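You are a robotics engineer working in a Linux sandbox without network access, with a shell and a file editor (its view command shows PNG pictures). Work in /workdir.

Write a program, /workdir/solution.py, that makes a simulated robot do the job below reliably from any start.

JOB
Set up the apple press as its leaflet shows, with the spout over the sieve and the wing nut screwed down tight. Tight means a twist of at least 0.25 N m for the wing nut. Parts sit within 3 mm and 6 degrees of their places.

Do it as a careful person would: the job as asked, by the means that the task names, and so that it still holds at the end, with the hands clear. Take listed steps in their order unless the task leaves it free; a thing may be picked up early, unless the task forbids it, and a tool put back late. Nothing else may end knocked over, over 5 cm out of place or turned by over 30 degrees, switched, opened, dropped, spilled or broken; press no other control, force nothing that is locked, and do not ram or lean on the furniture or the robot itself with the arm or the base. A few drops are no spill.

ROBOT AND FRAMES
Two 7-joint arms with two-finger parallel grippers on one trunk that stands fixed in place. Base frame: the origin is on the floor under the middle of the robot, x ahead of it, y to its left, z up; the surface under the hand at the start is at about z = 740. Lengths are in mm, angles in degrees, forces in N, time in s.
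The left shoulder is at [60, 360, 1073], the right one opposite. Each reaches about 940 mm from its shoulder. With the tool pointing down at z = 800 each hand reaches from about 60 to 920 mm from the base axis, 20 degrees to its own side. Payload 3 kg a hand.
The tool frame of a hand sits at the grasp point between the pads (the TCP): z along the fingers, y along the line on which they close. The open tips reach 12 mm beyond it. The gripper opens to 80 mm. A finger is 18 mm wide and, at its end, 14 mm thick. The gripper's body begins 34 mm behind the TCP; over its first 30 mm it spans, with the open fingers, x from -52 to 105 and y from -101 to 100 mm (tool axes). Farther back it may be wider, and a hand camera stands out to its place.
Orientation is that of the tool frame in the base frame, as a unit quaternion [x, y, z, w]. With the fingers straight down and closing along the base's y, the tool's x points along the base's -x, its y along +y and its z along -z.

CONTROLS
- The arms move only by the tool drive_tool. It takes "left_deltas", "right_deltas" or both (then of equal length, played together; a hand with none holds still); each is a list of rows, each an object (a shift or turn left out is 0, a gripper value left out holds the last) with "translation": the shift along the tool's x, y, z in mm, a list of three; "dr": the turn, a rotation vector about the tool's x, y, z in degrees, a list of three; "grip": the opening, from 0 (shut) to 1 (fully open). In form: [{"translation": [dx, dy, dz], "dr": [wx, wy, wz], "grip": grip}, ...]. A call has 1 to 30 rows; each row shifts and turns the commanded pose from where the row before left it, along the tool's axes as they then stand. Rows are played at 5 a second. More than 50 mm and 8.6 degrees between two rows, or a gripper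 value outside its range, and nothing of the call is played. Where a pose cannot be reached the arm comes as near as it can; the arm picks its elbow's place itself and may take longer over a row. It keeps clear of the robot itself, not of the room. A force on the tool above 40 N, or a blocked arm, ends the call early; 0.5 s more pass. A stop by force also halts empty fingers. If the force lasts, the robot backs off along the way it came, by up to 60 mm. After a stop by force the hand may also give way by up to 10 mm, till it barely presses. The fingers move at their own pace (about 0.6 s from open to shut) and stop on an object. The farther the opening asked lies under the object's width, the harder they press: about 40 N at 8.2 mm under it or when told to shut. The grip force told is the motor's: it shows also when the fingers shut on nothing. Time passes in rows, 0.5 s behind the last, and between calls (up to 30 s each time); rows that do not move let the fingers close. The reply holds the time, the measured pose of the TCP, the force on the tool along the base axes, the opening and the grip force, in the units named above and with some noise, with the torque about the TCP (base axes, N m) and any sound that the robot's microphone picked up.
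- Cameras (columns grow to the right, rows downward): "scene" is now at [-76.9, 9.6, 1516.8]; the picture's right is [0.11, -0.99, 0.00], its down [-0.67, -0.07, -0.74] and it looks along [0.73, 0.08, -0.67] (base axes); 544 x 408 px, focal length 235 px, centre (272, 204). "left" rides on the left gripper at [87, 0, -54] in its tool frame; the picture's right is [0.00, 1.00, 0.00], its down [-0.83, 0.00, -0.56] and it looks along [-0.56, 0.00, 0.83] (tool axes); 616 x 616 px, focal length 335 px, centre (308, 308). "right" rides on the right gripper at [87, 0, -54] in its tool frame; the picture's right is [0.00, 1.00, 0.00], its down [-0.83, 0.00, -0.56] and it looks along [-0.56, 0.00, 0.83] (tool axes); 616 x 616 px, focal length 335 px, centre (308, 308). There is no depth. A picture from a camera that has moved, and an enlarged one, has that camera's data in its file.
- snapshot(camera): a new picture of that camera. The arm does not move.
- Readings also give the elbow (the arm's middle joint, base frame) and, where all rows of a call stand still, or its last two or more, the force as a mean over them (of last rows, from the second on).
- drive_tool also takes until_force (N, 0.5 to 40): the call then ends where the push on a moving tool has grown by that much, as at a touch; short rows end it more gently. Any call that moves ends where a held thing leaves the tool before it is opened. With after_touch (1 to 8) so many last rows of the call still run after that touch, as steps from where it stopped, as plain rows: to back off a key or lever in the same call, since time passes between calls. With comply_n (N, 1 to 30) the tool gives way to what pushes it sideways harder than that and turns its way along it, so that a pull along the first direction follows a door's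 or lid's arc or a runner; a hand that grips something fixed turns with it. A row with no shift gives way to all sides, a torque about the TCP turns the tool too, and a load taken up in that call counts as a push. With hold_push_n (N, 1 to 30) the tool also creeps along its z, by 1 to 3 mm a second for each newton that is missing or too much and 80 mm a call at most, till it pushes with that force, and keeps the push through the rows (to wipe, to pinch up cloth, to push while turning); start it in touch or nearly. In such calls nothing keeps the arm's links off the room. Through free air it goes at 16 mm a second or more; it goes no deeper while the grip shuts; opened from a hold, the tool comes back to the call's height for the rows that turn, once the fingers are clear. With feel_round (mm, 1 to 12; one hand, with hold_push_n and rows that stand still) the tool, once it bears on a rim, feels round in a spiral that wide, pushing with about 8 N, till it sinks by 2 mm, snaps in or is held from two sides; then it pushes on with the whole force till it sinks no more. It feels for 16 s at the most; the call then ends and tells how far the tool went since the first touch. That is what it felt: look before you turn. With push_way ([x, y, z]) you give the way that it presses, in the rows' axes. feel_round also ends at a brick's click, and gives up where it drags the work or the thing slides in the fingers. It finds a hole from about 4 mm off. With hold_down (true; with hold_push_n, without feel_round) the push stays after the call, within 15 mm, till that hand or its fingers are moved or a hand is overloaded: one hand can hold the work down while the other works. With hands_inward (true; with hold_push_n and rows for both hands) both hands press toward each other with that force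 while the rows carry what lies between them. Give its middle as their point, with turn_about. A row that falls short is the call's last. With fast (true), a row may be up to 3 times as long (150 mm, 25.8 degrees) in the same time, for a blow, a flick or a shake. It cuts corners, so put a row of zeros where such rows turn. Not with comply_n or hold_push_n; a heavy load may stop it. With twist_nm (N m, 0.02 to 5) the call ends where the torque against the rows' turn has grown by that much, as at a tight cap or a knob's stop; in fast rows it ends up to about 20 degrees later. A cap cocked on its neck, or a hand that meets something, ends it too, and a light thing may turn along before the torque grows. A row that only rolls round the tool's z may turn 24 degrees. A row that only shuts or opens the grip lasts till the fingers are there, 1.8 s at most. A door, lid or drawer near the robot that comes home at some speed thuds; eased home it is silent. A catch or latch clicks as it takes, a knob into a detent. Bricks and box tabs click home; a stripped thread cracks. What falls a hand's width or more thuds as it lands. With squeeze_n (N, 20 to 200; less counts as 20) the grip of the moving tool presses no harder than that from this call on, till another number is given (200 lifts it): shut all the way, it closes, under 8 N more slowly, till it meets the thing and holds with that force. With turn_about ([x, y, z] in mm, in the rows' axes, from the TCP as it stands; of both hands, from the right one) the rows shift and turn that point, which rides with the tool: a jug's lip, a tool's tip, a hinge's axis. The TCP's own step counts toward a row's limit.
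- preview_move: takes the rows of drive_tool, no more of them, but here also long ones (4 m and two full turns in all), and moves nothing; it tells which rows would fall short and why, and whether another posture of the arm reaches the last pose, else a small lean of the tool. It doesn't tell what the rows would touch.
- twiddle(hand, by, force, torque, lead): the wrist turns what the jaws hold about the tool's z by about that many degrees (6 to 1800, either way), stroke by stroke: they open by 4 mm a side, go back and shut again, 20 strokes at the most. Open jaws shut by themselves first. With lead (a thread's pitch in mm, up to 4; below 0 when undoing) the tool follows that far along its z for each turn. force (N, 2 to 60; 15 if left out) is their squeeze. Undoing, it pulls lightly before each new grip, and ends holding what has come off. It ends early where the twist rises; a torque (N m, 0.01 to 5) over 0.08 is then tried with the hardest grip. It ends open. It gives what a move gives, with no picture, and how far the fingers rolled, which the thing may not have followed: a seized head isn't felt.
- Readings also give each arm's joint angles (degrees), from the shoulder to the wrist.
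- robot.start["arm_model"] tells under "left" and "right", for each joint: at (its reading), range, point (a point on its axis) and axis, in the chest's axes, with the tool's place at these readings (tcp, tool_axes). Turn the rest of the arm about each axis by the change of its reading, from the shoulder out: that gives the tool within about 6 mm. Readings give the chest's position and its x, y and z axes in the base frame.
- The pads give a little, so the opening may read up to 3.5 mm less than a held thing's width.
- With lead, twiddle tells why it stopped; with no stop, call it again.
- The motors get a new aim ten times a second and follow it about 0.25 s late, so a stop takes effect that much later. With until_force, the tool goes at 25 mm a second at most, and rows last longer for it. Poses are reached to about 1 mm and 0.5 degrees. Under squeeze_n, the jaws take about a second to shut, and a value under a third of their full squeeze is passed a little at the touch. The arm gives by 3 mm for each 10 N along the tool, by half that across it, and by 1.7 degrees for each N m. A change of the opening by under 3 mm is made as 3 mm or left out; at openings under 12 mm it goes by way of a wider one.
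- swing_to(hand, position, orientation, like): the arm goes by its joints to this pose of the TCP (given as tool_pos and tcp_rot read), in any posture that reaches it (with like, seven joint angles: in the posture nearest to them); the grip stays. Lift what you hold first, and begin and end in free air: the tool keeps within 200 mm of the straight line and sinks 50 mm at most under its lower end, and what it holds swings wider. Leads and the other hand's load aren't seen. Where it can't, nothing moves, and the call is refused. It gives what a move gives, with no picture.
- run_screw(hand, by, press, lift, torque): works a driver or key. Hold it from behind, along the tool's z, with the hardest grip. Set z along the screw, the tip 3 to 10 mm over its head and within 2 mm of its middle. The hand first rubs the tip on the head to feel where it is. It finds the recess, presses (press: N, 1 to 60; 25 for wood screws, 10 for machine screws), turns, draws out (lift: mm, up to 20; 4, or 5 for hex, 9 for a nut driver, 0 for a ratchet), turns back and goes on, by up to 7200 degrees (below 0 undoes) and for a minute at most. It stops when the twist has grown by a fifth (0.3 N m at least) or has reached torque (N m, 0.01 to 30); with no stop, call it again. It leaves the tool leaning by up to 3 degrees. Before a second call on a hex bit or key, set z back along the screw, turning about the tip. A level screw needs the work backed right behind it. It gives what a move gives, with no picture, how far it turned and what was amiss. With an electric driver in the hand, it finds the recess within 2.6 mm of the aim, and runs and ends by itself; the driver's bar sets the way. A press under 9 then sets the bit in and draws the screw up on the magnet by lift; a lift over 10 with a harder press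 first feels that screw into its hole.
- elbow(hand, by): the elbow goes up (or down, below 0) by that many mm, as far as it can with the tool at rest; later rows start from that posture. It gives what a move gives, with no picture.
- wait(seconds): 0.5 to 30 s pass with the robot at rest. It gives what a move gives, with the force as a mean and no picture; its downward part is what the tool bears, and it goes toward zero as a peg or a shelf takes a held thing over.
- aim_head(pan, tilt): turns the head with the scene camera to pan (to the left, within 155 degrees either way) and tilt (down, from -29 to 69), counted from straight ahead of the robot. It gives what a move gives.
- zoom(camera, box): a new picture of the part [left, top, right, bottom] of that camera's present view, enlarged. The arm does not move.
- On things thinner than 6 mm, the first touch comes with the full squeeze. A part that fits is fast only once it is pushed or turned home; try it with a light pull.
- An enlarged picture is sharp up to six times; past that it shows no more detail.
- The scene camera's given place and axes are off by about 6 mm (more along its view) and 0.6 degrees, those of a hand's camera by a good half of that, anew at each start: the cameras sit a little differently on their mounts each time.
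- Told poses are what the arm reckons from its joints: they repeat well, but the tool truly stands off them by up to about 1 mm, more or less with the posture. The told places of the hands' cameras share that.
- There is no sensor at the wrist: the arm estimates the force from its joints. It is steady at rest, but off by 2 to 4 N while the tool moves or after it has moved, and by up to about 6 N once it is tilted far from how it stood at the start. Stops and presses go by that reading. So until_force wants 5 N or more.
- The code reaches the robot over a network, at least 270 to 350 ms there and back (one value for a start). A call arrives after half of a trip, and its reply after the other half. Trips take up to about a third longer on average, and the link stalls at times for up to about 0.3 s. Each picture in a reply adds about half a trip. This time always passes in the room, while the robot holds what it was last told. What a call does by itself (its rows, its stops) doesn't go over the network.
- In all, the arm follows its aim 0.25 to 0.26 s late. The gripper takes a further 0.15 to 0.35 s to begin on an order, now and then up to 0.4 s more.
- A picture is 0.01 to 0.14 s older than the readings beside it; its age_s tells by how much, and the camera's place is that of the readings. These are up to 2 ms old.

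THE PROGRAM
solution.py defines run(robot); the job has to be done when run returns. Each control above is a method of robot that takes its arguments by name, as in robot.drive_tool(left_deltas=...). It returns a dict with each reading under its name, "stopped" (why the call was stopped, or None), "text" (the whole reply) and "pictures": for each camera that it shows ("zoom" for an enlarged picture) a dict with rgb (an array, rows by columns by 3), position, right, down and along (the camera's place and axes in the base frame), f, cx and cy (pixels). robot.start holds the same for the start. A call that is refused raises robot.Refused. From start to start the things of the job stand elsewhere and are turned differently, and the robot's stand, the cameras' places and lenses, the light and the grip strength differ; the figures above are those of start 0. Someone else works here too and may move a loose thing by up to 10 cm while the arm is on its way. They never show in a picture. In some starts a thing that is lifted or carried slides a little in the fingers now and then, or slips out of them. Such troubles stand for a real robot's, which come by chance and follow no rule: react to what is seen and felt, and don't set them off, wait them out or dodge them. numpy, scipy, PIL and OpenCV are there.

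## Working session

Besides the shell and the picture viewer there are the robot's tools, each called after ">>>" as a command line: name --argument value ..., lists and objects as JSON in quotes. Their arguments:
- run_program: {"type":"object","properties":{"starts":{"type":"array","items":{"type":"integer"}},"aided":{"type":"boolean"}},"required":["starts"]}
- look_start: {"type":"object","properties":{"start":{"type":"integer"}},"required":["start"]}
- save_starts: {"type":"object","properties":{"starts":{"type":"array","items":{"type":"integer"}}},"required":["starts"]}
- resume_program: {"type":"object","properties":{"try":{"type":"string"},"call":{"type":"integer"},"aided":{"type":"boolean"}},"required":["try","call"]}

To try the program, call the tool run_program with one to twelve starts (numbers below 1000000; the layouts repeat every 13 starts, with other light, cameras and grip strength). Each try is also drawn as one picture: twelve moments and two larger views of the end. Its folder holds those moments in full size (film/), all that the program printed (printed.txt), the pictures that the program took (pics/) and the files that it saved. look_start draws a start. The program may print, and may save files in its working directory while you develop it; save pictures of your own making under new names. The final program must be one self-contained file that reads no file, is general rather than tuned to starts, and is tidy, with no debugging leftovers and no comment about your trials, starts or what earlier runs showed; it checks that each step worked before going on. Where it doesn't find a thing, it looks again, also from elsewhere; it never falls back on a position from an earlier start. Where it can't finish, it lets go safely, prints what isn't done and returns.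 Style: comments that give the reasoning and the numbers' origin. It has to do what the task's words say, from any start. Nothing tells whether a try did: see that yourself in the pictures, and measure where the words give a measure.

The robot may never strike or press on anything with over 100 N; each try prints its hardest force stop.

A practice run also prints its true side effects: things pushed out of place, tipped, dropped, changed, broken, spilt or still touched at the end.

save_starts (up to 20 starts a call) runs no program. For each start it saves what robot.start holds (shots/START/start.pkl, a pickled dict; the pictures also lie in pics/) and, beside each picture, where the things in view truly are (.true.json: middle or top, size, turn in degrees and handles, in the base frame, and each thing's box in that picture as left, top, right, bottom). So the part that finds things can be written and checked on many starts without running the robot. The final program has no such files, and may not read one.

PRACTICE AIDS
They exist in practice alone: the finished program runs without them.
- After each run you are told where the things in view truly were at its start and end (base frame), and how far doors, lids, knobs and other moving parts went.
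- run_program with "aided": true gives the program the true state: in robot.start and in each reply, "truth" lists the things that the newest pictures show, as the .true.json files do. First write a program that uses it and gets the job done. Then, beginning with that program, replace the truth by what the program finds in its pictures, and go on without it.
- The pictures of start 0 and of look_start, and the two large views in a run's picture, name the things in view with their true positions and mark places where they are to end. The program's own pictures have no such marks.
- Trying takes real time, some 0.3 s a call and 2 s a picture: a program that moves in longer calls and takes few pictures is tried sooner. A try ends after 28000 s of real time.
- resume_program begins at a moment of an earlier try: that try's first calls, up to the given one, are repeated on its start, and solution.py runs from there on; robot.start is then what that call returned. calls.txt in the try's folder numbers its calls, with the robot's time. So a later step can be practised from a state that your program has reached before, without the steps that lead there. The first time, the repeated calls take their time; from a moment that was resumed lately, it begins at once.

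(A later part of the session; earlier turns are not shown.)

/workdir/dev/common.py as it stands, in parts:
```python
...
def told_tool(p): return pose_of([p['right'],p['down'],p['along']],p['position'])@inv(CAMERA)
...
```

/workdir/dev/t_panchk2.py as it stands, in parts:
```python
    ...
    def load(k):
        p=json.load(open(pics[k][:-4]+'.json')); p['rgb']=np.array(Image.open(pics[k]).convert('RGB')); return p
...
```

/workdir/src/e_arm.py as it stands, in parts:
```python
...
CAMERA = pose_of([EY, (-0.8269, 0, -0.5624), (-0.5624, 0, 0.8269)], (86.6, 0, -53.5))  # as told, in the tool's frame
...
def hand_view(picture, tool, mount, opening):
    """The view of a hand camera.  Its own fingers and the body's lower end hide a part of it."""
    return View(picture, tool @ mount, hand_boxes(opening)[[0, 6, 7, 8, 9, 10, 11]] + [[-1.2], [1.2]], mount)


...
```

```bash
cd /workdir && ls && wc -l src/* && cat src/d_vision.py
```

```text
dev
pics
runs
shots
solution.py
src
start0
   234 src/a_geom.py
   112 src/b_shapes.py
    54 src/c_kinds.py
   433 src/d_vision.py
   210 src/e_arm.py
   299 src/f_plan.py
  1039 src/g_job.py
  2381 total
# ======================================================================================
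# Vision: colours tell where to look, and a thing's edges, fitted to the picture, tell its pose.
# ======================================================================================
class View:
    """A picture, the camera's pose, and the camera's own hand: boxes in the frame in which the camera is at `mount`."""

    def __init__(self, picture, pose, boxes=(), mount=SAME):
        self.pose, self.f = pose, picture["f"]
        self.centre = np.array([picture["cx"], picture["cy"]]) - 0.5  # pixel middles lie at half numbers
        # In logarithms, a contrast doesn't depend on the light; the 25 keeps the grain of dark places down.
        self.rgb = cv2.GaussianBlur(np.asarray(picture["rgb"], np.float32) + 25, (0, 0), 0.8)
        self.tone = np.log(self.rgb)
        self.inside = np.pad(np.ones(np.array(self.tone.shape[:2]) - 8, np.uint8), 4)
        self.hand, self.free = Shape(), self.inside.copy()  # free: the pixels that show no hand
        for box in boxes:
            self.hand.solid(rectangle(*box.T[0], *box.T[1]), *box.T[2], inv(mount))
            cv2.fillConvexPoly(self.free, cv2.convexHull(self.project(grid(*box.T), mount).round().astype(np.int32)), 0)
        green = self.tone[..., 1] - self.tone[..., [0, 2]].mean(2) > 0.05
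        green &= self.tone[..., 1] - self.tone[..., 0] > 0.05
        relative = self.tone - np.median(self.tone[green] if green.any() else self.tone[0], axis=0)
        self.colours = np.dstack([relative[..., [0, 2]] - relative[..., [1]], relative.mean(2)])

    @property
    def eye(self):
        return self.pose[:3, 3]

    def project(self, points, pose=None):
        local = apply(inv(self.pose if pose is None else pose), points)
        return local[..., :2] / np.maximum(local[..., 2:], 1.0) * self.f + self.centre

    def pixel_size(self, point):
        return max(apply(inv(self.pose), point)[2], 20.0) / self.f

    def sample(self, image, pixels):
        u, v = np.moveaxis(np.rint(pixels).astype(int), -1, 0)
        return image[np.clip(v, 0, image.shape[0] - 1), np.clip(u, 0, image.shape[1] - 1)]

    def sees(self, points):
        return self.sample(self.free, self.project(points)) > 0

    def shows(self, colour, points):
        values = self.sample(self.colours, self.project(points))
        return ((values > colour[0]) & (values < colour[1])).all(-1)


def outline(shape, T, view, others=()):
    """The edges of a shape at T that show in the view, with the things `others` in the way: their points,
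    their normals in the picture, how plainly each shows, and which are drawn lines."""
    E = shape.edges
    points = apply(T, E[:, :3])
    along, face_a, face_b = (E[:, k:k + 3] @ T[:3, :3].T for k in (3, 6, 9))
    sight, rounding = view.eye - points, E[:, 12]
    front_a, front_b = ((face * sight).sum(1) > rounding for face in (face_a, face_b))
    # A rounded edge shows where the line of sight grazes it, or, if it is narrow, between two visible faces.
    grazed = front_a ^ front_b
    outward = np.cross(along, sight)
    sine = np.minimum(rounding / np.maximum(norm(outward), 1e-9), 1.0)[:, None]
    outward, facing = unit(outward), unit(np.cross(outward, along))
    outward *= np.where((outward * (face_a + face_b)).sum(1) < 0, -1, 1)[:, None]
    points = points + rounding[:, None] * np.where(grazed[:, None], outward * np.sqrt(1 - sine ** 2) + facing * sine,
                                                   unit(face_a + face_b))
    shown = (grazed | front_a & (rounding < 3)) & (view.sample(view.inside, view.project(points)) > 0)
    for thing, pose in ((view.hand, view.pose), (shape, T), *others):
        shown[shown] = ~thing.hides(pose, points[shown], view.eye)
    points, drawn = points[shown], E[shown, 13] > 0
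    tangent = view.project(points + along[shown] * 0.1) - view.project(points)
    foreshortening = norm(np.cross(along[shown], unit(sight[shown])))
    return points, unit(tangent[:, ::-1] * (1, -1)), np.where(grazed[shown] | drawn, 1.0, 0.4) * foreshortening, drawn


def edge_count(shape, T, views, others=()):
    return sum(len(outline(shape, T, view, others)[0]) for view in views)


def nearest_edges(view, pixels, normals, drawn, reach):
    """Searches along each normal, reach pixels each way, for a step of colour (or a red line): its offset and strength."""
    offsets = span(reach.max() + 3, 0.5)
    profile = 0
    for aside in (-1.5, 0, 1.5):
        at = pixels + aside * normals[:, ::-1] * (1, -1) * ~drawn[:, None]
        at = (at[:, None] + normals[:, None] * offsets[:, None]).astype(np.float32)
        profile = profile + cv2.remap(view.rgb, at[..., 0], at[..., 1], cv2.INTER_LINEAR,
                                      borderMode=cv2.BORDER_REPLICATE) / 3
    profile = profile / profile.mean(1, keepdims=True)  # not logarithms: they would shift a blurred edge
    change = profile[:, 6:-4] - profile[:, 4:-6]
    grey = change.mean(2, keepdims=True)
    step = np.sqrt(grey[..., 0] ** 2 + 4 * ((change - grey) ** 2).sum(2))  # hue counts double: shadows have little
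    red = profile[..., 0] - profile[..., 1]
    strength = np.where(drawn[:, None], np.maximum(2 * red[:, 5:-5] - red[:, :-10] - red[:, 10:], 0), step)
    offsets, middle = offsets[6:-6], strength[:, 1:-1]
    near = np.abs(offsets) / reach[:, None]
    peaks = (middle >= strength[:, 2:]) & (middle > strength[:, :-2]) & (near <= 1)
    merit = peaks * np.sqrt(middle) * np.exp(-1.4 * near ** 2)
    best = merit.argmax(1)
    a, b, c = (strength[np.arange(len(best)), best + k] for k in range(3))
    return offsets[best] + 0.25 * (a - c) / np.minimum(a - 2 * b + c, -1e-6), b * (merit.max(1) > 0)


def adjust(scene, spread, windows):
    """Robust least squares on edges.  scene(x) lists (shape, pose, view, camera pose, things in the way); x starts
    at 0 and is expected within spread; windows are the shrinking distances (mm) within which edges are looked for.
    Returns x and the share of the edges in view that were found where the fit has them."""
    spread = np.array(spread, float)
    x, share = np.zeros(len(spread)), 0.0
    for window in windows:
        found, expected = {}, 0.0
        for k, (shape, T, view, camera, others) in enumerate(scene(x)):
            view.pose = camera
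            points, normals, weights, drawn = outline(shape, T, view, others)
            if len(points) < 8:
                continue
            size, pixels = view.pixel_size(points.mean(0)), view.project(points)
            # Where a thing has drawn lines, its other edges are lumpy cloth: four times less exact.
            loose = np.where(drawn | ~shape.edges[:, 13].any(), 1.0, 4.0)
            reach = np.maximum(2, np.maximum(window, 0.6 * loose) / size)
            offsets, strength = nearest_edges(view, pixels, normals, drawn, reach)
            real = strength > 0.03  # the grain stays under this
            found[k] = [v[real] for v in (apply(inv(T), points), pixels + normals * offsets[:, None],
                                          normals * (size / loose[:, None]), weights,
                                          np.full(len(points), max(0.5, 0.6 * size)))]
            expected += weights[real | (view.sample(view.rgb, pixels).min(1) < 265)].sum()  # glare swallows edges
        if not found:
            return x, 0.0

        def misfit(x):
            return np.concatenate([((view.project(apply(T, found[k][0]), camera) - found[k][1]) * found[k][2]).sum(1)
                                   for k, (_, T, view, camera, _) in enumerate(scene(x)) if k in found])

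        weights, allowed = (np.concatenate([entry[k] for entry in found.values()]) for k in (3, 4))
        errors = misfit(x)
        J = np.stack([(misfit(x + step) - errors) / 0.01 for step in 0.01 * np.eye(len(x))], 1)
        for _ in range(3):
            w = weights / 0.3 ** 2 / (1 + (errors / (0.25 * window)) ** 2)  # an edge is good to 0.3 mm
            step = np.linalg.solve(J.T @ (J * w[:, None]) + np.diag(spread ** -2), J.T @ (errors * w) + x / spread ** 2)
            x, errors = x - step, errors - J @ step
        share = weights[np.abs(errors) < allowed].sum() / (expected + 4)  # a few edges prove little
    return x, share


def fit(shape, T, views, spread, others=(), frame=None, windows=(2.5, 1.5, 1.0, 0.7)):
    """Refines a pose.  spread: how far it may be off, along and about the axes of `frame` (level, if left out)."""
    frame = shift(*T[:3, 3]) if frame is None else frame
    local = inv(frame) @ T

    def moved(x):
        return frame @ nudged(SAME, x) @ local

    x, share = adjust(lambda x: [(shape, moved(x), view, view.pose, others) for view in views], spread, windows)
    return moved(x), share


def contrast_met(shape, poses, shifts, view, cell, others=(), most=200):
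    """For each of the poses and each of its shifts: how much contrast up to `most` of the shape's edge points meet,
    in the picture scaled to cell mm a pixel."""
    shifts = np.broadcast_to(shifts, (len(poses), *shifts.shape[-2:]))
    middles = view.project(apply(poses[0], shape.middle) + shifts[0])
    size = view.pixel_size(apply(poses[0], shape.middle) + shifts[0].mean(0))
    margin = (1.3 * shape.radius + 25) / size
    low, high = (np.clip(v, 0, view.tone.shape[1::-1]).astype(int) for v in (middles.min(0) - margin, middles.max(0) + margin))
    scores = np.zeros(shifts.shape[:2])
    if (high - low).min() < 24:
        return scores
    scale = min(1.0, size / cell)
    small = cv2.resize(view.tone[low[1]:high[1], low[0]:high[0]], None, fx=scale, fy=scale, interpolation=cv2.INTER_AREA)
    small = cv2.GaussianBlur(small, (0, 0), 0.6)
    down, right = np.gradient(small + (small - small.mean(2, keepdims=True)), axis=(0, 1))
    # Eight maps of the contrast across each direction, less that along it, and a ninth of red lines.
    maps = [norm(right * c + down * s) for c, s in arc(1.0, count=16)[:8].astype(np.float32)]
    maps = [np.maximum(maps[k] - maps[k - 4], 0) for k in range(8)]
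    red = small[..., 0] - small[..., 1]
    maps.append(3 * np.maximum(red - cv2.GaussianBlur(red, (0, 0), 3), 0))
    maps = np.stack([cv2.GaussianBlur(m / (m + 0.08), (0, 0), 0.8) for m in maps])
    maps[:, [0, -1]] = maps[:, :, [0, -1]] = 0
    for k, T in enumerate(poses):
        points, normals, weights, drawn = (v[::1 + len(v) // most] for v in outline(shape, T, view, others))
        layer = np.where(drawn, 8, np.rint(np.arctan2(normals[:, 1], normals[:, 0]) * 8 / np.pi).astype(int) % 8)
        pixels = (view.project(points + shifts[k][:, None]) - low + 0.5) * scale
        u, v = np.moveaxis(np.clip(pixels, 0, np.array(maps.shape[:0:-1]) - 1).astype(int), -1, 0)
        scores[k] = maps[layer, v, u] @ np.sqrt(weights) / (np.sqrt(weights).sum() + most / 20)
    return scores


def scan(shape, poses, shifts, views, cell, others=(), handicap=0.0):
    """Tries each of the poses with each of the shifts, and returns the one whose edges meet the most contrast."""
    scores = np.zeros((len(poses), len(shifts))) - handicap
    for view in views:
        scores += contrast_met(shape, poses, shifts, view, cell, others)
    i, j = np.unravel_index(scores.argmax(), scores.shape)
    return shift(*shifts[j]) @ poses[i]


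def spun(kind, T, rotvecs):
    """The pose turned about the thing's middle by each of the rotation vectors.
    The pan turns about its hub: its rim then scores the same at every angle, and the spout decides."""
    about = shift(*apply(T, kind.shape.middle * (0, 0, 1) if kind is PAN else kind.shape.middle))
    return [about @ turn(rotvec) @ inv(about) @ T for rotvec in rotvecs]


def locate(kind, T, views, within, turned, others=(), rise=0.05):
    """The pose of a thing that rests within so many mm and degrees of T, and the share of its edges found."""
    stages = [(max(1.0, within / 10), within, turned)]
    if stages[0][0] > 1.0 or kind is BAG:
        stages.append((0.5, 3.0, 7.0) if kind is BAG else (1.0, 4.0, 9.0))  # the seam's zigzag is fine
    for cell, within, turned in stages:
        poses = spun(kind, T, np.outer(span(min(turned, kind.period / 2), 3.0 * cell), EZ))
        steps = span(within, 1.5 * cell)
        T = scan(kind.shape, poses, grid(steps, steps, [0]), views[:1], cell, others)
    return fit(kind.shape, T, views, (3, 3, rise, 0.01, 0.01, 5 if kind.period else 0.01), others)


CELL = 4.0  # mm, of the maps of the table
AREA = np.arange(360, 1120, CELL), np.arange(-800, 800, CELL)  # what the two hands can reach of it, and a margin


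def colour_map(colour, height, views):
    """For each cell of the level cut at this height: the share of the views in which it has that colour."""
    cells = grid(*AREA, [TABLE_Z + height])
    seen = np.array([view.sees(cells) for view in views])
    share = (np.array([view.shows(colour, cells) for view in views]) & seen).sum(0) / np.maximum(seen.sum(0), 1)
    return share.reshape(len(AREA[0]), -1).astype(np.float32)


def table_map(views):
    """The cells of the table top: the convex hull of its large green patches."""
    green = ndimage.binary_opening(colour_map(TABLE_COLOUR, 0, views) > 0.6, np.ones((7, 7)))
    top = np.zeros(green.shape, np.uint8)
    if green.any():
        cv2.fillConvexPoly(top, cv2.convexHull(np.argwhere(green)[:, ::-1].astype(np.int32)), 1)
    return top > 0


def likely_places(kind, views, where, known, number):
    """Poses on the cells `where`, and off the known things, at which the kind's footprint fits a patch of its colour.
    The best come first."""
    patch = colour_map(kind.colour, kind.cut, views)
    rest = shift(*-apply(kind.rest, kind.shape.middle)[:2]) @ kind.rest
    skin = apply(rest, kind.shape.skin)
    half = int(norm(skin[:, :2]).max() / CELL) + 4
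    angles = np.arange(0, kind.period, 15) if kind.period > 90 else [0]
    scores = []
    for angle in angles:
        inside, hull = np.zeros((2, 2 * half + 1, 2 * half + 1), np.uint8)
        at = np.rint(apply(turn(angle * EZ), skin)[:, 1::-1] / CELL + half).astype(np.int32)
        inside[at[:, 1], at[:, 0]] = 1
        inside = cv2.morphologyEx(inside, cv2.MORPH_CLOSE, np.ones((3, 3), np.uint8))
        cv2.fillConvexPoly(hull, cv2.convexHull(at), 1)
        around = cv2.dilate(hull, np.ones((7, 7), np.uint8)) - hull
        scores.append(cv2.filter2D(patch, -1, (inside / inside.sum() - around / around.sum()).astype(np.float32)))
    best = np.max(scores, 0) * where
    peaks = np.argwhere((best == ndimage.maximum_filter(best, 9)) & (best > 0.1))
    poses = (flat_pose(AREA[0][i], AREA[1][j], TABLE_Z, angles[np.argmax([s[i, j] for s in scores])]) @ rest
             for i, j in sorted(peaks, key=lambda at: -best[tuple(at)]))
    return list(itertools.islice((T for T in poses if not overlaps(kind, T, known, 0.3)), number))


def best_views(kind, T, views, others):
    """The views that show much of a thing at T from near by, the best first."""
    def merit(view):
        return edge_count(kind.shape, T, [view], others) / norm(view.eye - T[:3, 3]) ** 0.5

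    merits = [merit(view) for view in views]
    return [views[k] for k in np.argsort(merits)[::-1] if merits[k] > 0.5 * max(merits)]


def colour_share(kind, T, views):
    """How much of a thing at T has its kind's colour."""
    points = apply(T, kind.shape.skin[::5] * 0.95 + kind.shape.middle * 0.05)
    shown = np.concatenate([view.shows(kind.colour, points)[view.sees(points)] for view in views])
    return shown.sum() / max(len(shown), 1)


def detect(kind, views, where, known, number, together=3, rise=0.05):
    """Up to `number` poses of things of this kind that rest on the table and aren't among the known (shape, pose)."""
    found = []
    for T in likely_places(kind, views, where, known, number + 2):
        others = [(shape, pose) for shape, pose in known if norm(pose[:3, 3] - T[:3, 3]) < 300]
        good = best_views(kind, T, views, others)[:together]
        if good:
            T, share = locate(kind, T, good, 18, 180, others, rise)
            found.append((share * min(1.0, 2 * colour_share(kind, T, good)), T))
    poses = []
    for share, T in sorted(found, key=lambda entry: -entry[0]):
        if share > 0.42 and not overlaps(kind, T, known + [(kind.shape, pose) for pose in poses], 0.05):
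            poses.append(T)
    return poses[:number]


def attitudes(kind, tilts):
    """A thing's turns, 22.5 degrees apart, that tilt it by these angles from the way it rests."""
    round_ = kind.period < 90 or kind is PAN
    turns = []
    for tilt in tilts:
        count = max(1, round(16 * np.sin(np.radians(tilt))))
        for own in [0] if round_ else np.arange(count) * 360 / count:
            T = turn(tilt * EX) @ turn(own * EZ) @ kind.rest
            if lean_of(kind, righted(kind, T)) > tilt - 1:  # otherwise a smaller tilt looks the same
                turns += [turn(yaw * EZ) @ T for yaw in ([0] if round_ and count == 1 else np.arange(0, 360, 22.5))]
    return turns


def find_fallen(kind, views, spot, known, tilts):
    """A thing that has come to lie within 150 mm of the spot, on the table or on known things, tilted by about one
    of these angles.  Returns its pose and how well the views bear it out (0 to 1)."""
    shape, step, half = kind.shape, 8.0, 36
    heights = np.full((2 * half + 1,) * 2, TABLE_Z)
    for other, pose in known:
        points = apply(pose, other.skin[other.skin[:, 2] < 81])  # nothing stays on the spindle's tip
        at = np.clip(np.rint((points[:, :2] - spot[:2]) / step).astype(int) + half, 0, 2 * half)
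        np.maximum.at(heights, tuple(at.T), points[:, 2])

    def coloured(points):
        return np.mean([view.shows(kind.colour, points) for view in views], 0)

    # Only the 500 places that show its colour best are tried; the beaker has none, and gets the nearest.
    cells = grid(span(18, 1), span(18, 1)).astype(int) + half
    ground = np.c_[spot[:2] + (cells - half) * step, heights[tuple(cells.T)]]
    promise = coloured(ground[:, None] + grid(span(12, 12), span(12, 12), [8, 24])).mean(1) - norm(cells - half) / 100
    cells, ground = (v[np.argsort(-promise)[:500]] for v in (cells, ground))
    poses, shifts, colours = [], [], []
    for T in attitudes(kind, tilts):
        points = (shape.skin[::1 + len(shape.skin) // 240] - shape.middle) @ T[:3, :3].T
        under = cells[:, None] + np.rint(0.85 * points[:, :2] / step).astype(int)  # 0.85: room to slide into a gap
        middles = np.c_[ground[:, :2], (heights[under[..., 0], under[..., 1]] - points[:, 2]).max(1)]
        poses.append(shift(*middles[0] - apply(T, shape.middle)) @ T)
        shifts.append(middles - middles[0])
        colours.append(coloured(middles[:, None] + 0.85 * points[::10]).mean(1))
    if not poses:
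        return None, 0.0
    shifts = np.array(shifts)
    scores = np.mean([contrast_met(shape, poses, shifts, view, 3.5, most=80) for view in views], 0) + 0.15 * np.array(colours)
    turns = np.array(poses)[:, :3, :3]
    found = []
    for enough in (0.85, 0.8, 0.7, 0.65, 0.6, 0.6, 0.6, 0.6):
        i, j = np.unravel_index(scores.argmax(), scores.shape)
        found.append(settle(kind, shift(*shifts[i, j]) @ poses[i], views, known))
        alike = np.einsum("nij,ij->n", turns, turns[i]) > 1 + 2 * np.cos(np.radians(35))
        scores[np.ix_(alike, norm(ground - ground[j]) < 25)] = 0
        if max(merit for _, merit in found) > enough:
            break
    return max(found, key=lambda entry: entry[1])


def settle(kind, T, views, known):
    """Refines a pose that may be off by 12 mm and 12 degrees in every way.  Returns it, and how well it is borne out."""
    others = [(shape, pose) for shape, pose in known if norm(pose[:2, 3] - T[:2, 3]) < 220]
    for cell in (2.4, 1.2, 0.6)[:3 if kind is BAG else 2]:  # the seam's zigzag is fine
        poses = spun(kind, T, grid(*[span(4 * cell, 4 * cell)] * 3))
        T = scan(kind.shape, poses, grid(*[span(4 * cell, 1.33 * cell)] * 3), views, cell, others)
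        if kind in (PAN, CAGE):  # where the spout or the slats are
            angles = span(kind.period / 2 if cell > 2 else 9, 2 * cell)
            T = scan(kind.shape, spun(kind, T, np.outer(angles, T[:3, 2])), np.zeros((1, 3)), views, cell, others)
    T, share = fit(kind.shape, T, views, (4, 4, 4, 6, 6, 6), others, windows=(3.5, 2.5, 1.5, 1.0, 0.7))
    T = righted(kind, T)
    if lean_of(kind, T) < 6 and abs(apply(T, kind.shape.skin)[:, 2].min() - TABLE_Z) < 5:  # it rests on the table
        foot = T @ inv(kind.rest)
        resting = flat_pose(*foot[:2, 3], TABLE_Z, yaw_of(foot)) @ kind.rest
        T = fit(kind.shape, resting, views, (2, 2, 0.05, 0.01, 0.01, 3), others)[0]
    # What is mostly hidden, or lies inside another thing, fits by chance.
    shown, whole = (edge_count(kind.shape, T, views, hiding) for hiding in (others, ()))
    if overlaps(kind, T, others, 0.15, -2) or apply(T, kind.shape.skin)[:, 2].min() < TABLE_Z - 5:
        return T, 0.0
    return T, share * min(1.0, 2 * shown / max(whole, 1))


def overlaps(kind, T, things, share, gap=2.0):
    points = apply(T, kind.shape.skin[::3])
    return any((shape.distance(pose, points) < gap).mean() > share for shape, pose in things if shape.solids)


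def calibrate(shots, stand):
    """Where a hand camera truly sits, from its shots (view, tool pose) of the stand, which is roughly at `stand`.
    Returns the camera's pose in the tool's frame, the stand's pose and the share of edges found."""
    def solution(x):
        return CAMERA @ nudged(SAME, x[:6]), nudged(stand, np.r_[x[6:9], 0, 0, x[9]])

    def scene(x):
        mount, T = solution(x)
        return [(STAND.shape, T, view, shift(*wobble) @ tool @ mount, ())
                for (view, tool), wobble in zip(shots, x[10:].reshape(-1, 3))]

    # The task's figures: the mount is off by some 4 mm and 0.4 degrees, and the arm errs a little in each posture.
    spread = [4, 4, 4, 0.5, 0.5, 0.5, 8, 8, 0.3, 2] + [0.3] * 3 * len(shots)
    x, share = adjust(scene, spread, (12, 9, 7, 5, 4, 3, 2, 1.5, 1, 0.7))
    return *solution(x), share


def find_leaflet(views):
    """The leaflet's pose, or None.  It faces the robot, so its foot is a line with white behind and green in front."""
    white, green = colour_map(LEAFLET_COLOUR, 0, views), colour_map(TABLE_COLOUR, 0, views)
    found = []
    for yaw in span(30, 2):
        behind, before = strips = np.zeros((2, 131, 131), np.float32)
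        for strip, (x0, x1) in zip(strips, ((2, 24), (-24, -2))):
            corners = rectangle(x0, x1, -210, 210) @ turn(-yaw * EZ)[:2, :2]
            cv2.fillConvexPoly(strip, np.rint(corners[:, ::-1] / CELL + 65).astype(np.int32), 1)
            strip /= strip.sum()
        score = sum(cv2.filter2D(colour, -1, weights, borderType=cv2.BORDER_CONSTANT)
                    for colour, weights in ((white, 2 * behind - before), (green, before - behind)))
        i, j = np.unravel_index(score.argmax(), score.shape)
        found.append((score[i, j], flat_pose(AREA[0][i], AREA[1][j], TABLE_Z, yaw) @ shift(96.5)))
    score, pose = max(found, key=lambda entry: entry[0])
    return pose if score > 1.8 else None  # a perfect foot scores 3


def clutter(views, top, known):
    """Points on whatever else stands on the table (the leaflet, fruit), and a fence along its far edges.

    A spot in the air is free if any view shows the green table behind it; it is taken if a view shows
    something there that is neither the table nor a known thing, and it stands on other such spots."""
    leaflet = [(LEAFLET_SHAPE, pose) for pose in [find_leaflet(views)] if pose is not None]
    xs, ys, zs = AREA[0][::3], AREA[1][::3], TABLE_Z + np.arange(36, 320, 12)
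    spots = grid(xs, ys, zs)
    free, strange = np.zeros((2, len(spots)), bool)
    for view in views:
        unknown = view.free.copy()
        for shape, pose in known + leaflet:
            pixels = view.project(apply(pose, shape.skin))
            if np.abs(pixels).max() < 3000:  # not behind the camera
                cv2.fillConvexPoly(unknown, cv2.convexHull(pixels.astype(np.int32)), 0)
        free |= view.shows(TABLE_COLOUR, spots) & view.sees(spots)
        strange |= view.sample(cv2.erode(unknown, np.ones((9, 9), np.uint8)), view.project(spots)) > 0
    free, strange = (v.reshape(len(xs), len(ys), -1) for v in (free, strange))
    top = top[::3, ::3]
    base = ndimage.binary_opening(strange[..., 0] & ~free[..., 0] & ndimage.binary_erosion(top, iterations=3))
    taken = np.logical_and.accumulate(~free, axis=2) & base[..., None]
    taken &= ~ndimage.binary_erosion(taken)
    # Beyond the table there may be walls, except toward the robot.
    fence = ndimage.binary_dilation(top, iterations=3) & ~ndimage.binary_dilation(top, iterations=2)
    fence &= np.arange(len(xs))[:, None] > np.argwhere(top)[:, 0].min() + 8
    taken[..., ::2] |= fence[..., None]
    return np.vstack([spots[taken.ravel()]] + [apply(pose, shape.skin) for shape, pose in leaflet])
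```

```bash
cd /workdir && cat dev/t_col.py && cat dev/mk.sh && cat dev/build.py && cat dev/p.py
```

```text
from common import *
import os,re
res=[]
for run in sorted(glob.glob('/workdir/runs/0[4-7]*')):
    if not os.path.exists(run+'/log.txt'): continue
    tf=sorted(glob.glob(run+'/fits/*_truth.pkl'))
    if not tf or int(tf[0][-14:-10])>8: continue
    pics=sorted((f for f in glob.glob(run+'/pics/*.png') if not os.path.basename(f).startswith('000')),key=lambda f:int(os.path.basename(f).split('_')[0]))[:8]
    if any('zoom' in p for p in pics): continue
    for f,t in zip(pics,tf):
        p=json.load(open(f[:-4]+'.json')); p['rgb']=np.array(Image.open(f).convert('RGB')); v=hand_view(p,told_tool(p),CAMERA,80)
        tp=true_poses(pickle.load(open(t,'rb')))
        for n,T in tp:
            k=KINDS[n]; pts=apply(T,k.shape.skin[::5]*.95+k.shape.middle*.05); s=v.sees(pts)
            if s.mean()<.9: continue
            own=apply(T,k.shape.skin[(k.shape.skin[:,2]==18)&(norm(k.shape.skin[:,:2])>72)&(norm(k.shape.skin[:,:2]-(RING_X,0))>40)]*(.9,.9,1)) if n=='stand' else pts
            res.append((run[14:],f.split('/')[-1],n,colour_share(k,T,[v]),np.median(v.sample(v.colours,v.project(own)),0)))
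pickle.dump(res,open('/tmp/col.pkl','wb'))
print(len({r[0] for r in res}))
for n in KINDS:
    R=[r for r in res if r[2]==n]; sh=np.array([r[3] for r in R]); C=np.array([r[4] for r in R])
    print(n,len(R),'share pct',np.percentile(sh,[0,1,5,25,50]),'| r',np.percentile(C[:,0],[0,1,50,99,100]),'b',np.percentile(C[:,1],[0,1,50,99,100]),'l',np.percentile(C[:,2],[0,50,100]),KINDS[n].colour)
for r in sorted((r for r in res if r[2]=='stand'),key=lambda r:r[3])[:12]: print(*r)
#!/bin/bash
# mk.sh tail [run call]
cd /workdir; cp dev/$1.py /tmp/tail.py
if [ -n "$2" ]; then f=$(ls /workdir/runs/$2*/state_$3.pkl); sed -i "s#^RESUME=None#RESUME='$f'#" /tmp/tail.py; fi
python3 dev/build.py dev/x_log.py /tmp/tail.py && python3 -m pyflakes solution.py 2>/dev/null | grep -v redefinition; python3 -c "import ast;ast.parse(open('solution.py').read())"
import sys,glob
def source(names=None):
    fs=sorted(glob.glob('/workdir/src/*.py'))
    if names: fs=[f for f in fs if f.split('/')[-1][0] in names]
    return ''.join(open(f).read() for f in fs)
if __name__=='__main__':
    s=source()
    for t in sys.argv[1:]: s+='\n'+open(t).read()
    open('/workdir/solution.py','w').write(s.rstrip()+'\n')
import re
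def sub(f,a,b,n=1):
    s=open(f).read(); assert s.count(a)>=1,(f,a); assert n==0 or s.count(a)==n,(f,a,s.count(a)); open(f,'w').write(s.replace(a,b))
def between(f,a,b,new):
    s=open(f).read(); i=s.index(a); j=s.index(b,i) if b else len(s); open(f,'w').write(s[:i]+new+s[j:])
```

```bash
cd /workdir && cat src/c_kinds.py && cat dev/common.py && ls runs | tail -8 && ls runs/074_start152/pics | head -40
```

```text
# A kind of thing.  `rest` is its pose when it lies on the table, `period` the turn after which it looks the
# same (0: round).  `colour` bounds its redness, blueness and lightness (logarithms, against the table's green);
# that colour is looked for in the level cut at the height `cut`.
Kind = namedtuple("Kind", "name count shape rest period colour cut")
BROWN = ((0.33, -0.32, -0.7), (0.62, 0.0, 0.6))
RED = ((0.58, -0.02, -0.8), (1.5, 0.3, 0.6))
STAND = Kind("stand", 1, stand_shape(), SAME, 360, BROWN, 15)
PAN = Kind("drip pan", 1, pan_shape(), SAME, 360, RED, 12)
CAGE = Kind("cage", 1, cage_shape(), SAME, 18, ((0.17, -0.35, -0.8), (0.46, 0.0, 0.8)), 45)
BAG = Kind("pulp bag", 2, bag_shape(), SAME, 360, ((0.09, -0.18, 0.1), (0.29, 0.2, 1.2)), 45)
BOARD = Kind("half-moon board", 2, board_shape(), SAME, 360, BROWN, 10)
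BLOCK = Kind("block", 4, block_shape(), SAME, 180, ((0.17, -0.3, -0.1), (0.39, 0.04, 0.9)), 12)
PLATE = Kind("pressure plate", 1, plate_shape(), SAME, 0, ((0.08, 0.1, -1.2), (0.22, 0.27, -0.05)), 5)
NUT = Kind("wing nut", 1, nut_shape(), shift(z=15) @ turn(-90 * EX) @ shift(z=-20), 360, RED, 15)
SIEVE = Kind("sieve", 1, sieve_shape(), SAME, 0, ((0.08, -1.2, -0.3), (0.4, -0.2, 0.9)), 23)
BEAKER = Kind("beaker", 1, beaker_shape(), SAME, 0, ((-0.06, 0.035, 0.08), (0.14, 0.2, 0.8)), 4)
# Large things come first, so that a piece of one isn't taken for a small thing of the same colour.
PARTS = (PAN, CAGE, BAG, BOARD, BLOCK, PLATE, NUT, SIEVE, BEAKER)
TABLE_COLOUR = ((-0.08, -0.05, -0.9), (0.085, 0.075, 0.4))
LEAFLET_COLOUR = ((0.06, -0.05, -0.1), (0.26, 0.2, 1.3))
LEAFLET_SHAPE = Shape().solid(np.array([(-96.5, 0), (96.5, 0), (0, 265)]), -210, 210, turn(90 * EX))  # a tent of card


def lean_of(kind, T):
    """By how much a thing is tilted from the way it rests on the table."""
    return tilt_of(T @ inv(kind.rest))


def righted(kind, T):
    """Of the poses in which a thing looks as at T, the one that is tilted least."""
    flips = {BLOCK.name: [angle * EX for angle in (90, 180, 270)], CAGE.name: [180 * EX], NUT.name: [180 * EZ]}
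    about = shift(*kind.shape.middle)
    alike = [T] + [T @ about @ turn(flip) @ inv(about) for flip in flips.get(kind.name, ())]
    return min(alike, key=lambda pose: lean_of(kind, pose))


def slant(kind, T):
    """How far a thing is from resting as it should."""
    return lean_of(kind, righted(kind, T))


FALLEN = 25.0  # a thing that slants by more has fallen over; the nut rocks by 16 between its wings
TIPS = np.array([SAME] + [turn((x, y, 0)) for x, y in arc(3.0, count=72)])


def toppled(kind, T):
    """The attitude that a thing tips into from T: it goes the way that lowers its centre most."""
    points = kind.shape.skin - kind.shape.skin.mean(0)
    for _ in range(40):
        tries = TIPS @ T
        T = tries[(points @ tries[:, 2, :3].T).min(0).argmax()]
    return T


import sys; sys.path.insert(0,'/workdir/dev')
from build import source
exec(compile(source(),'src','exec'))
import pickle,glob,json,time
from PIL import Image
np.set_printoptions(precision=2,suppress=True,linewidth=170)
def tile(L,out='/tmp/m.png',cols=3,size=None):
    if size: L=[cv2.resize(np.ascontiguousarray(i),(size,size*i.shape[0]//i.shape[1]),interpolation=cv2.INTER_AREA) for i in L]
    cols=min(cols,len(L)); h=max(i.shape[0] for i in L); w=max(i.shape[1] for i in L)
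    W=np.zeros((h*((len(L)+cols-1)//cols),w*cols,3),np.uint8)
    for k,i in enumerate(L): W[h*(k//cols):h*(k//cols)+i.shape[0],w*(k%cols):w*(k%cols)+i.shape[1]]=i
    Image.fromarray(W).save(out)
def toolpose(r,h): return pose_of(Rotation.from_quat(r[h+'_tcp_rot']).as_matrix().T,r[h+'_tool_pos'])
NAMES={'press stand':'stand','juice beaker':'beaker','juice sieve':'sieve','drip pan':'pan','slatted cage':'cage','apple pulp bag':'bag','half-moon board':'board','pressing block':'block','pressure plate':'plate','wing nut':'nut'}
def true_poses(truth):
    out=[]
    for t in truth:
        n=NAMES.get(t['name']); 
        if not n: continue
        x,y,_=t['centre']; yaw=t['yaw']; z=t['foot_top_z'][0]
        T={'stand':flat_pose(x,y,z,yaw+90)@shift(30),'pan':flat_pose(x,y,z,yaw-90)@shift(-10.5),'bag':flat_pose(x,y,z,yaw)@shift(0,-27),'board':flat_pose(x,y,z,yaw)@shift(0,-27.3),
           'nut':flat_pose(x,y,z+15,yaw-180)@turn(-90*EX)@shift(0,0,-20)}.get(n,flat_pose(x,y,z,yaw))
        out.append((n,T))
    return out
SURVEYS=sorted(glob.glob('/workdir/runs/01[12]_start*/survey.pkl'))
def draw(view,things,rgb,scale=1):
    im=cv2.resize(np.ascontiguousarray(rgb),None,fx=scale,fy=scale,interpolation=cv2.INTER_CUBIC)
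    for sh,T in things:
        P,n,w,d=outline(sh,T,view,[t for t in things if t[1] is not T])
        for p,ww in zip((view.project(P)+.5)*scale-.5,w): cv2.circle(im,tuple((p*16).astype(int)),14,(0,255,255) if ww>0.41 else (255,0,255),-1,cv2.LINE_AA,4)
    return im[::-1,::-1]
def told_tool(p): return pose_of([p['right'],p['down'],p['along']],p['position'])@inv(CAMERA)
KINDS=dict(stand=STAND,pan=PAN,cage=CAGE,bag=BAG,board=BOARD,block=BLOCK,plate=PLATE,nut=NUT,sieve=SIEVE,beaker=BEAKER)
def perr(kind,T,tp):
    d=min((difference(T,X) for n,X in tp if KINDS[n] is kind),key=lambda d:norm(d[:3])); 
    return np.r_[d[:2],wrap(d[5],kind.period) if kind.period else 0]
072_start1023
073_start1019
074_start148
074_start149
074_start150
074_start151
074_start152
074_start156
000_left.json
000_left.png
000_right.json
000_right.png
000_scene.json
000_scene.png
005_left.json
005_left.png
008_left.json
008_left.png
011_left.json
011_left.png
013_left.json
013_left.png
017_right.json
017_right.png
020_right.json
020_right.png
023_right.json
023_right.png
025_right.json
025_right.png
029_left.json
029_left.png
032_left.json
032_left.png
035_left.json
035_left.png
037_left.json
037_left.png
041_right.json
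041_right.png
044_right.json
044_right.png
047_right.json
047_right.png
049_right.json
049_right.png
054_left.json
054_left.png
```

View /workdir/runs/074_start152/pics/020_right.png

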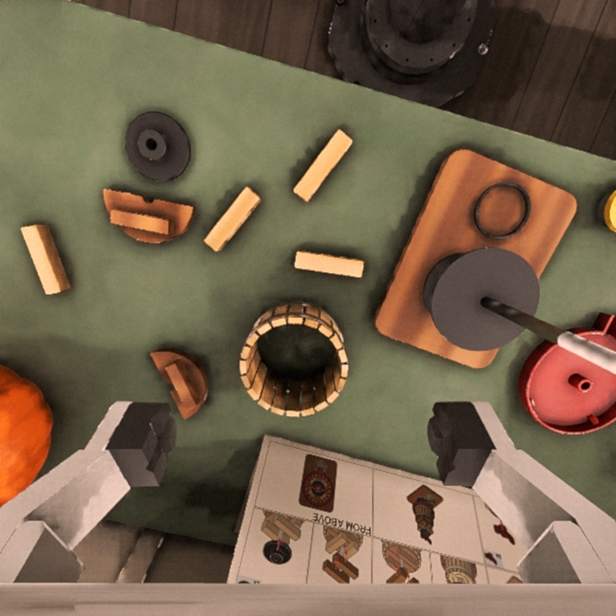

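```bash
cd /workdir/dev && cat > t_ref.py <<'E'
from common import *
import os
for f in sorted(glob.glob('/workdir/runs/074_start152/pics/0[012]*_*t.png')):
    p=json.load(open(f[:-4]+'.json')); p['rgb']=np.array(Image.open(f).convert('RGB')); v=hand_view(p,told_tool(p),CAMERA,80)
    t=v.tone; gr=t[...,1]-t[...,0]; gb=t[...,1]-t[...,2]; g=t[...,1]-t[...,[0,2]].mean(2)
    m=(g>.05)&(gr>.05)
    ref=np.median(t[m],axis=0)
    m2=(g>0.08)&(gr>-0.0)
    print(os.path.basename(f),m.mean().round(2),np.exp(ref)-25,'G-R',np.percentile(gr[m2],[5,50,95]),'G-B',np.percentile(gb[m2],[5,50,95]),m2.mean().round(2),np.exp(np.median(t[m2],axis=0))-25)
f='/workdir/runs/074_start152/pics/020_right.png'
im=np.array(Image.open(f).convert('RGB'))
for x,y in ((430,260),(470,180),(530,250),(100,100),(400,420),(200,330),(60,400),(550,140)): print((x,y),im[y-3:y+4,x-3:x+4].reshape(-1,3).mean(0))
E
OMP_NUM_THREADS=1 python3 t_ref.py; head -c 1500 /workdir/runs/074_start152/printed.txt; head -40 /workdir/runs/074_start152/log.txt
```

```text
000_left.png 0.45 [ 99.08 128.72 107.34] G-R [0.13 0.2  0.23] G-B [0.09 0.13 0.16] 0.45 [ 99.22 128.9  107.3 ]
000_right.png 0.0 [nan nan nan] G-R [0.   0.01 0.03] G-B [0.24 0.25 0.26] 0.32 [113.48 115.45  84.08]
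005_left.png 0.48 [ 82.93 106.07  89.38] G-R [0.14 0.2  0.23] G-B [0.1  0.13 0.16] 0.48 [ 83.07 106.28  89.42]
008_left.png 0.46 [ 95.29 123.28 103.08] G-R [0.13 0.2  0.23] G-B [0.09 0.14 0.16] 0.46 [ 95.45 123.55 103.11]
011_left.png 0.43 [ 84.86 108.    92.  ] G-R [0.12 0.19 0.22] G-B [0.09 0.13 0.15] 0.43 [ 84.81 107.95  91.91]
013_left.png 0.51 [69.01 87.5  74.92] G-R [0.12 0.18 0.22] G-B [0.09 0.12 0.15] 0.5 [69.17 87.76 75.07]
017_right.png 0.0 [nan nan nan] G-R [0.   0.01 0.03] G-B [0.24 0.25 0.27] 0.24 [119.69 121.84  88.8 ]
020_right.png 0.0 [nan nan nan] G-R [0.   0.01 0.03] G-B [0.24 0.25 0.27] 0.22 [125.59 127.7   93.39]
023_right.png 0.0 [nan nan nan] G-R [0.   0.01 0.02] G-B [0.22 0.23 0.25] 0.06 [85.71 86.56 63.24]
025_right.png 0.0 [nan nan nan] G-R [0.   0.01 0.02] G-B [0.22 0.24 0.25] 0.07 [93.62 94.45 69.26]
029_left.png 0.46 [ 81.98 104.97  88.39] G-R [0.14 0.2  0.23] G-B [0.1  0.13 0.15] 0.46 [ 82.17 105.26  88.49]
(430, 260) [112.96  63.41  41.45]
(470, 180) [165.67  92.    59.59]
(530, 250) [201.   122.39  74.63]
(100, 100) [134.29 134.16  98.69]
(400, 420) [124.96 125.94  93.27]
(200, 330) [105.73 105.02  77.18]
(60, 400) [53.29 46.55 33.96]
(550, 140) [80.49 71.88 54.53]
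Traceback (most recent call last):
  File "solution.py", line 2549, in run
    try: job.survey(); job.assemble()
         ~~~~~~~~~~^^
  File "solution.py", line 2438, in g
    try: return f(self,*a,**k)
                ~^^^^^^^^^^^^^
  File "solution.py", line 1503, in survey
    raise Trouble("the stand was not found, or not seen well enough to calibrate the cameras on it")
<run_path>.Trouble: the stand was not found, or not seen well enough to calibrate the cameras on it

   1 t=3 drive l n=9  p=[429.8, 489.6, 1109.5] F=[-0.4, 0.1, 0.3] M=[0.05, -0.02, -0.04] o=79.9 g=0.0 q7=-12.1 q=[-1.5, -30.4, -15.9]  
     err [-0.2 -0.4 -0.5 -0.3 -0.1  0. ]
   2 t=6 drive r n=7  p=[430.9, -489.6, 1110.6] F=[0.1, -0.3, 0.3] M=[0.16, -0.09, -0.08] o=79.9 g=0.0 q7=-14.0 q=[-6.3, -29.6, -11.5]  
     err [0.9 0.4 0.6 0.1 0.  0. ]
   3 t=8 drive l n=9  p=[647.5, 419.5, 1095.4] F=[-0.2, -0.5, -0.7] M=[0.09, -0.13, 0.07] o=79.9 g=0.0 q7=-7.3 q=[3.9, 19.8, -10.9]  
     err [-0.1 -0.5 -0.2  0.2  0.1 -0.3]
   4 snapshot left 
   5 t=12 drive l n=11  p=[649.7, 134.3, 1095.9] F=[-1.1, -0.3, -0.7] M=[-0.03, 0.06, -0.03] o=79.9 g=0.0 q7=5.5 q=[19.8, 28.2, 0.8]  
     err [ 0.4  0.7  0.3 -0.1 -0.3 -0. ]
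   6 snapshot left 
   7 t=18 drive l n=22  p=[761.2, 86.3, 1097.1] F=[0.2, 0.6, 0.1] M=[-0.07, -0.02, -0.03] o=79.9 g=0.1 q7=-111.7 q=[14.0, 25.2, 13.7]  
     err [ 0.1  0.5  0.   0.2 -0.1  0.2]
   8 snapshot left 
   9 t=22 drive l n=11  p=[791.7, 385.5, 1096.4] F=[1.5, 0.0, -0.1] M=[-0.16, 0.19, 0.12] o=79.9 g=0.1 q7=-141.7 q=[-11.2, 18.4, 10.9]  
     err [ 0.6 -0.3 -0.7 -0.2  0.2  0.1]
  10 snapshot left 
  11 t=28 drive l n=24  p=[430.1, 491.0, 1110.3] F=[-0.1, -0.7, -0.3] M=[0.08, 0.03, 0.09] o=79.9 g=0.1 q7=-17.9 q=[-15.2, -29.1, -3.8]  
     err [ 0.1  1.   0.3  0.1  0.1 -0.2]
  12 t=31 drive r n=9  p=[646.0, -420.9, 1096.1] F=[-0.6, 0.0, -0.3] M=[0.11, -0.16, -0.28] o=79.9 g=0.2 q7=-6.3 q=[-0.6, 19.2, -5.6]  
     err [-1.6 -0.9  0.5 -0.1  0.   0.1]
  13 snapshot right 
  14 t=35 drive r n=11  p=[649.3, -133.6, 1094.6] F=[0.9, 0.0, -0.5] M=[0.04, -0.08, -0.28] o=79.9 g=0.1 q7=7.1 q=[16.4, 28.7, 5.5]  
     err [-0.  -0.  -1.  -0.2  0.  -0.4]
  15 snapshot right 
  16 t=42 drive r n=22  p=[762.6, -85.3, 1097.3] F=[1.3, -1.0, -2.4] M=[0.04, 0.15, 0.02] o=79.9 g=0.0 q7=-111.5 q=[10.5, 25.9, 18.0]  
     err [1.5 0.5 0.2 0.1 0.1 0.3]
  17 snapshot right 
  18 t=45 drive r n=11  p=[790.3, -385.6, 1096.4] F=[0.3, -0.1, -0.1] M=[-0.04, 0.19, 0.15] o=79.9 g=0.1 q7=-140.8 q=[-14.8, 18.4, 14.8]  
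     err [-0.8  0.2 -0.7  0.1  0.1  0.3]
  19 snapshot right 
     fit stand share=0.81 d=[-0.01 -1.26 -0.2   0.   -0.   -0.65] at=[623.15  58.52 739.8 ] yaw=-6.0 tilt=0.0
     fit stand share=0.15 d=[-0.37  0.12  0.83 -0.   -0.    0.2 ] at=[596.27 147.92 740.83] yaw=48.8 tilt=0.0
     fit stand share=0.17 d=[-0.15  2.04 -4.28  0.   -0.   -0.45] at=[563.87 129.61 735.72] yaw=84.1 tilt=0.0
  20 t=53 drive r n=24  p=[429.8, -489.0, 1108.4] F=[0.9, -0.2, -0.9] M=[0.11, 0.06, -0.07] o=79.9 g=0.1 q7=-19.4 q=[-20.3, -29.2, 0.9]  
     err [-0.2  1.  -1.6  0.1 -0.2 -0.5]
  21 t=56 drive l n=9  p=[622.8, 395.4, 1096.0] F=[-0.9, -1.0, -0.1] M=[0.18, 0.16, -0.02] o=79.9 g=0.2 q7=-2.3 q=[-7.9, 14.4, 5.1]  
     err [ 0.2  0.4  0.4 -0.3  0.   0.1]
  22 snapshot left 
  23 t=59 drive l n=11  p=[625.6, 108.6, 1094.6] F=[-1.2, -1.0, 0.1] M=[0.13, -0.04, -0.04] o=79.9 g=0.1 q7=12.2 q=[11.0, 26.1, 16.0]  
     err [ 1.3  0.  -1.   0.4 -0.2  0.2]
numpy/_core/fromnumeric.py:3860: RuntimeWarning: Mean of empty slice.
  return _methods._mean(a, axis=axis, dtype=dtype,
numpy/_core/_methods.py:136: RuntimeWarning: invalid value encountered in divide
  ret = um.true_divide(
```

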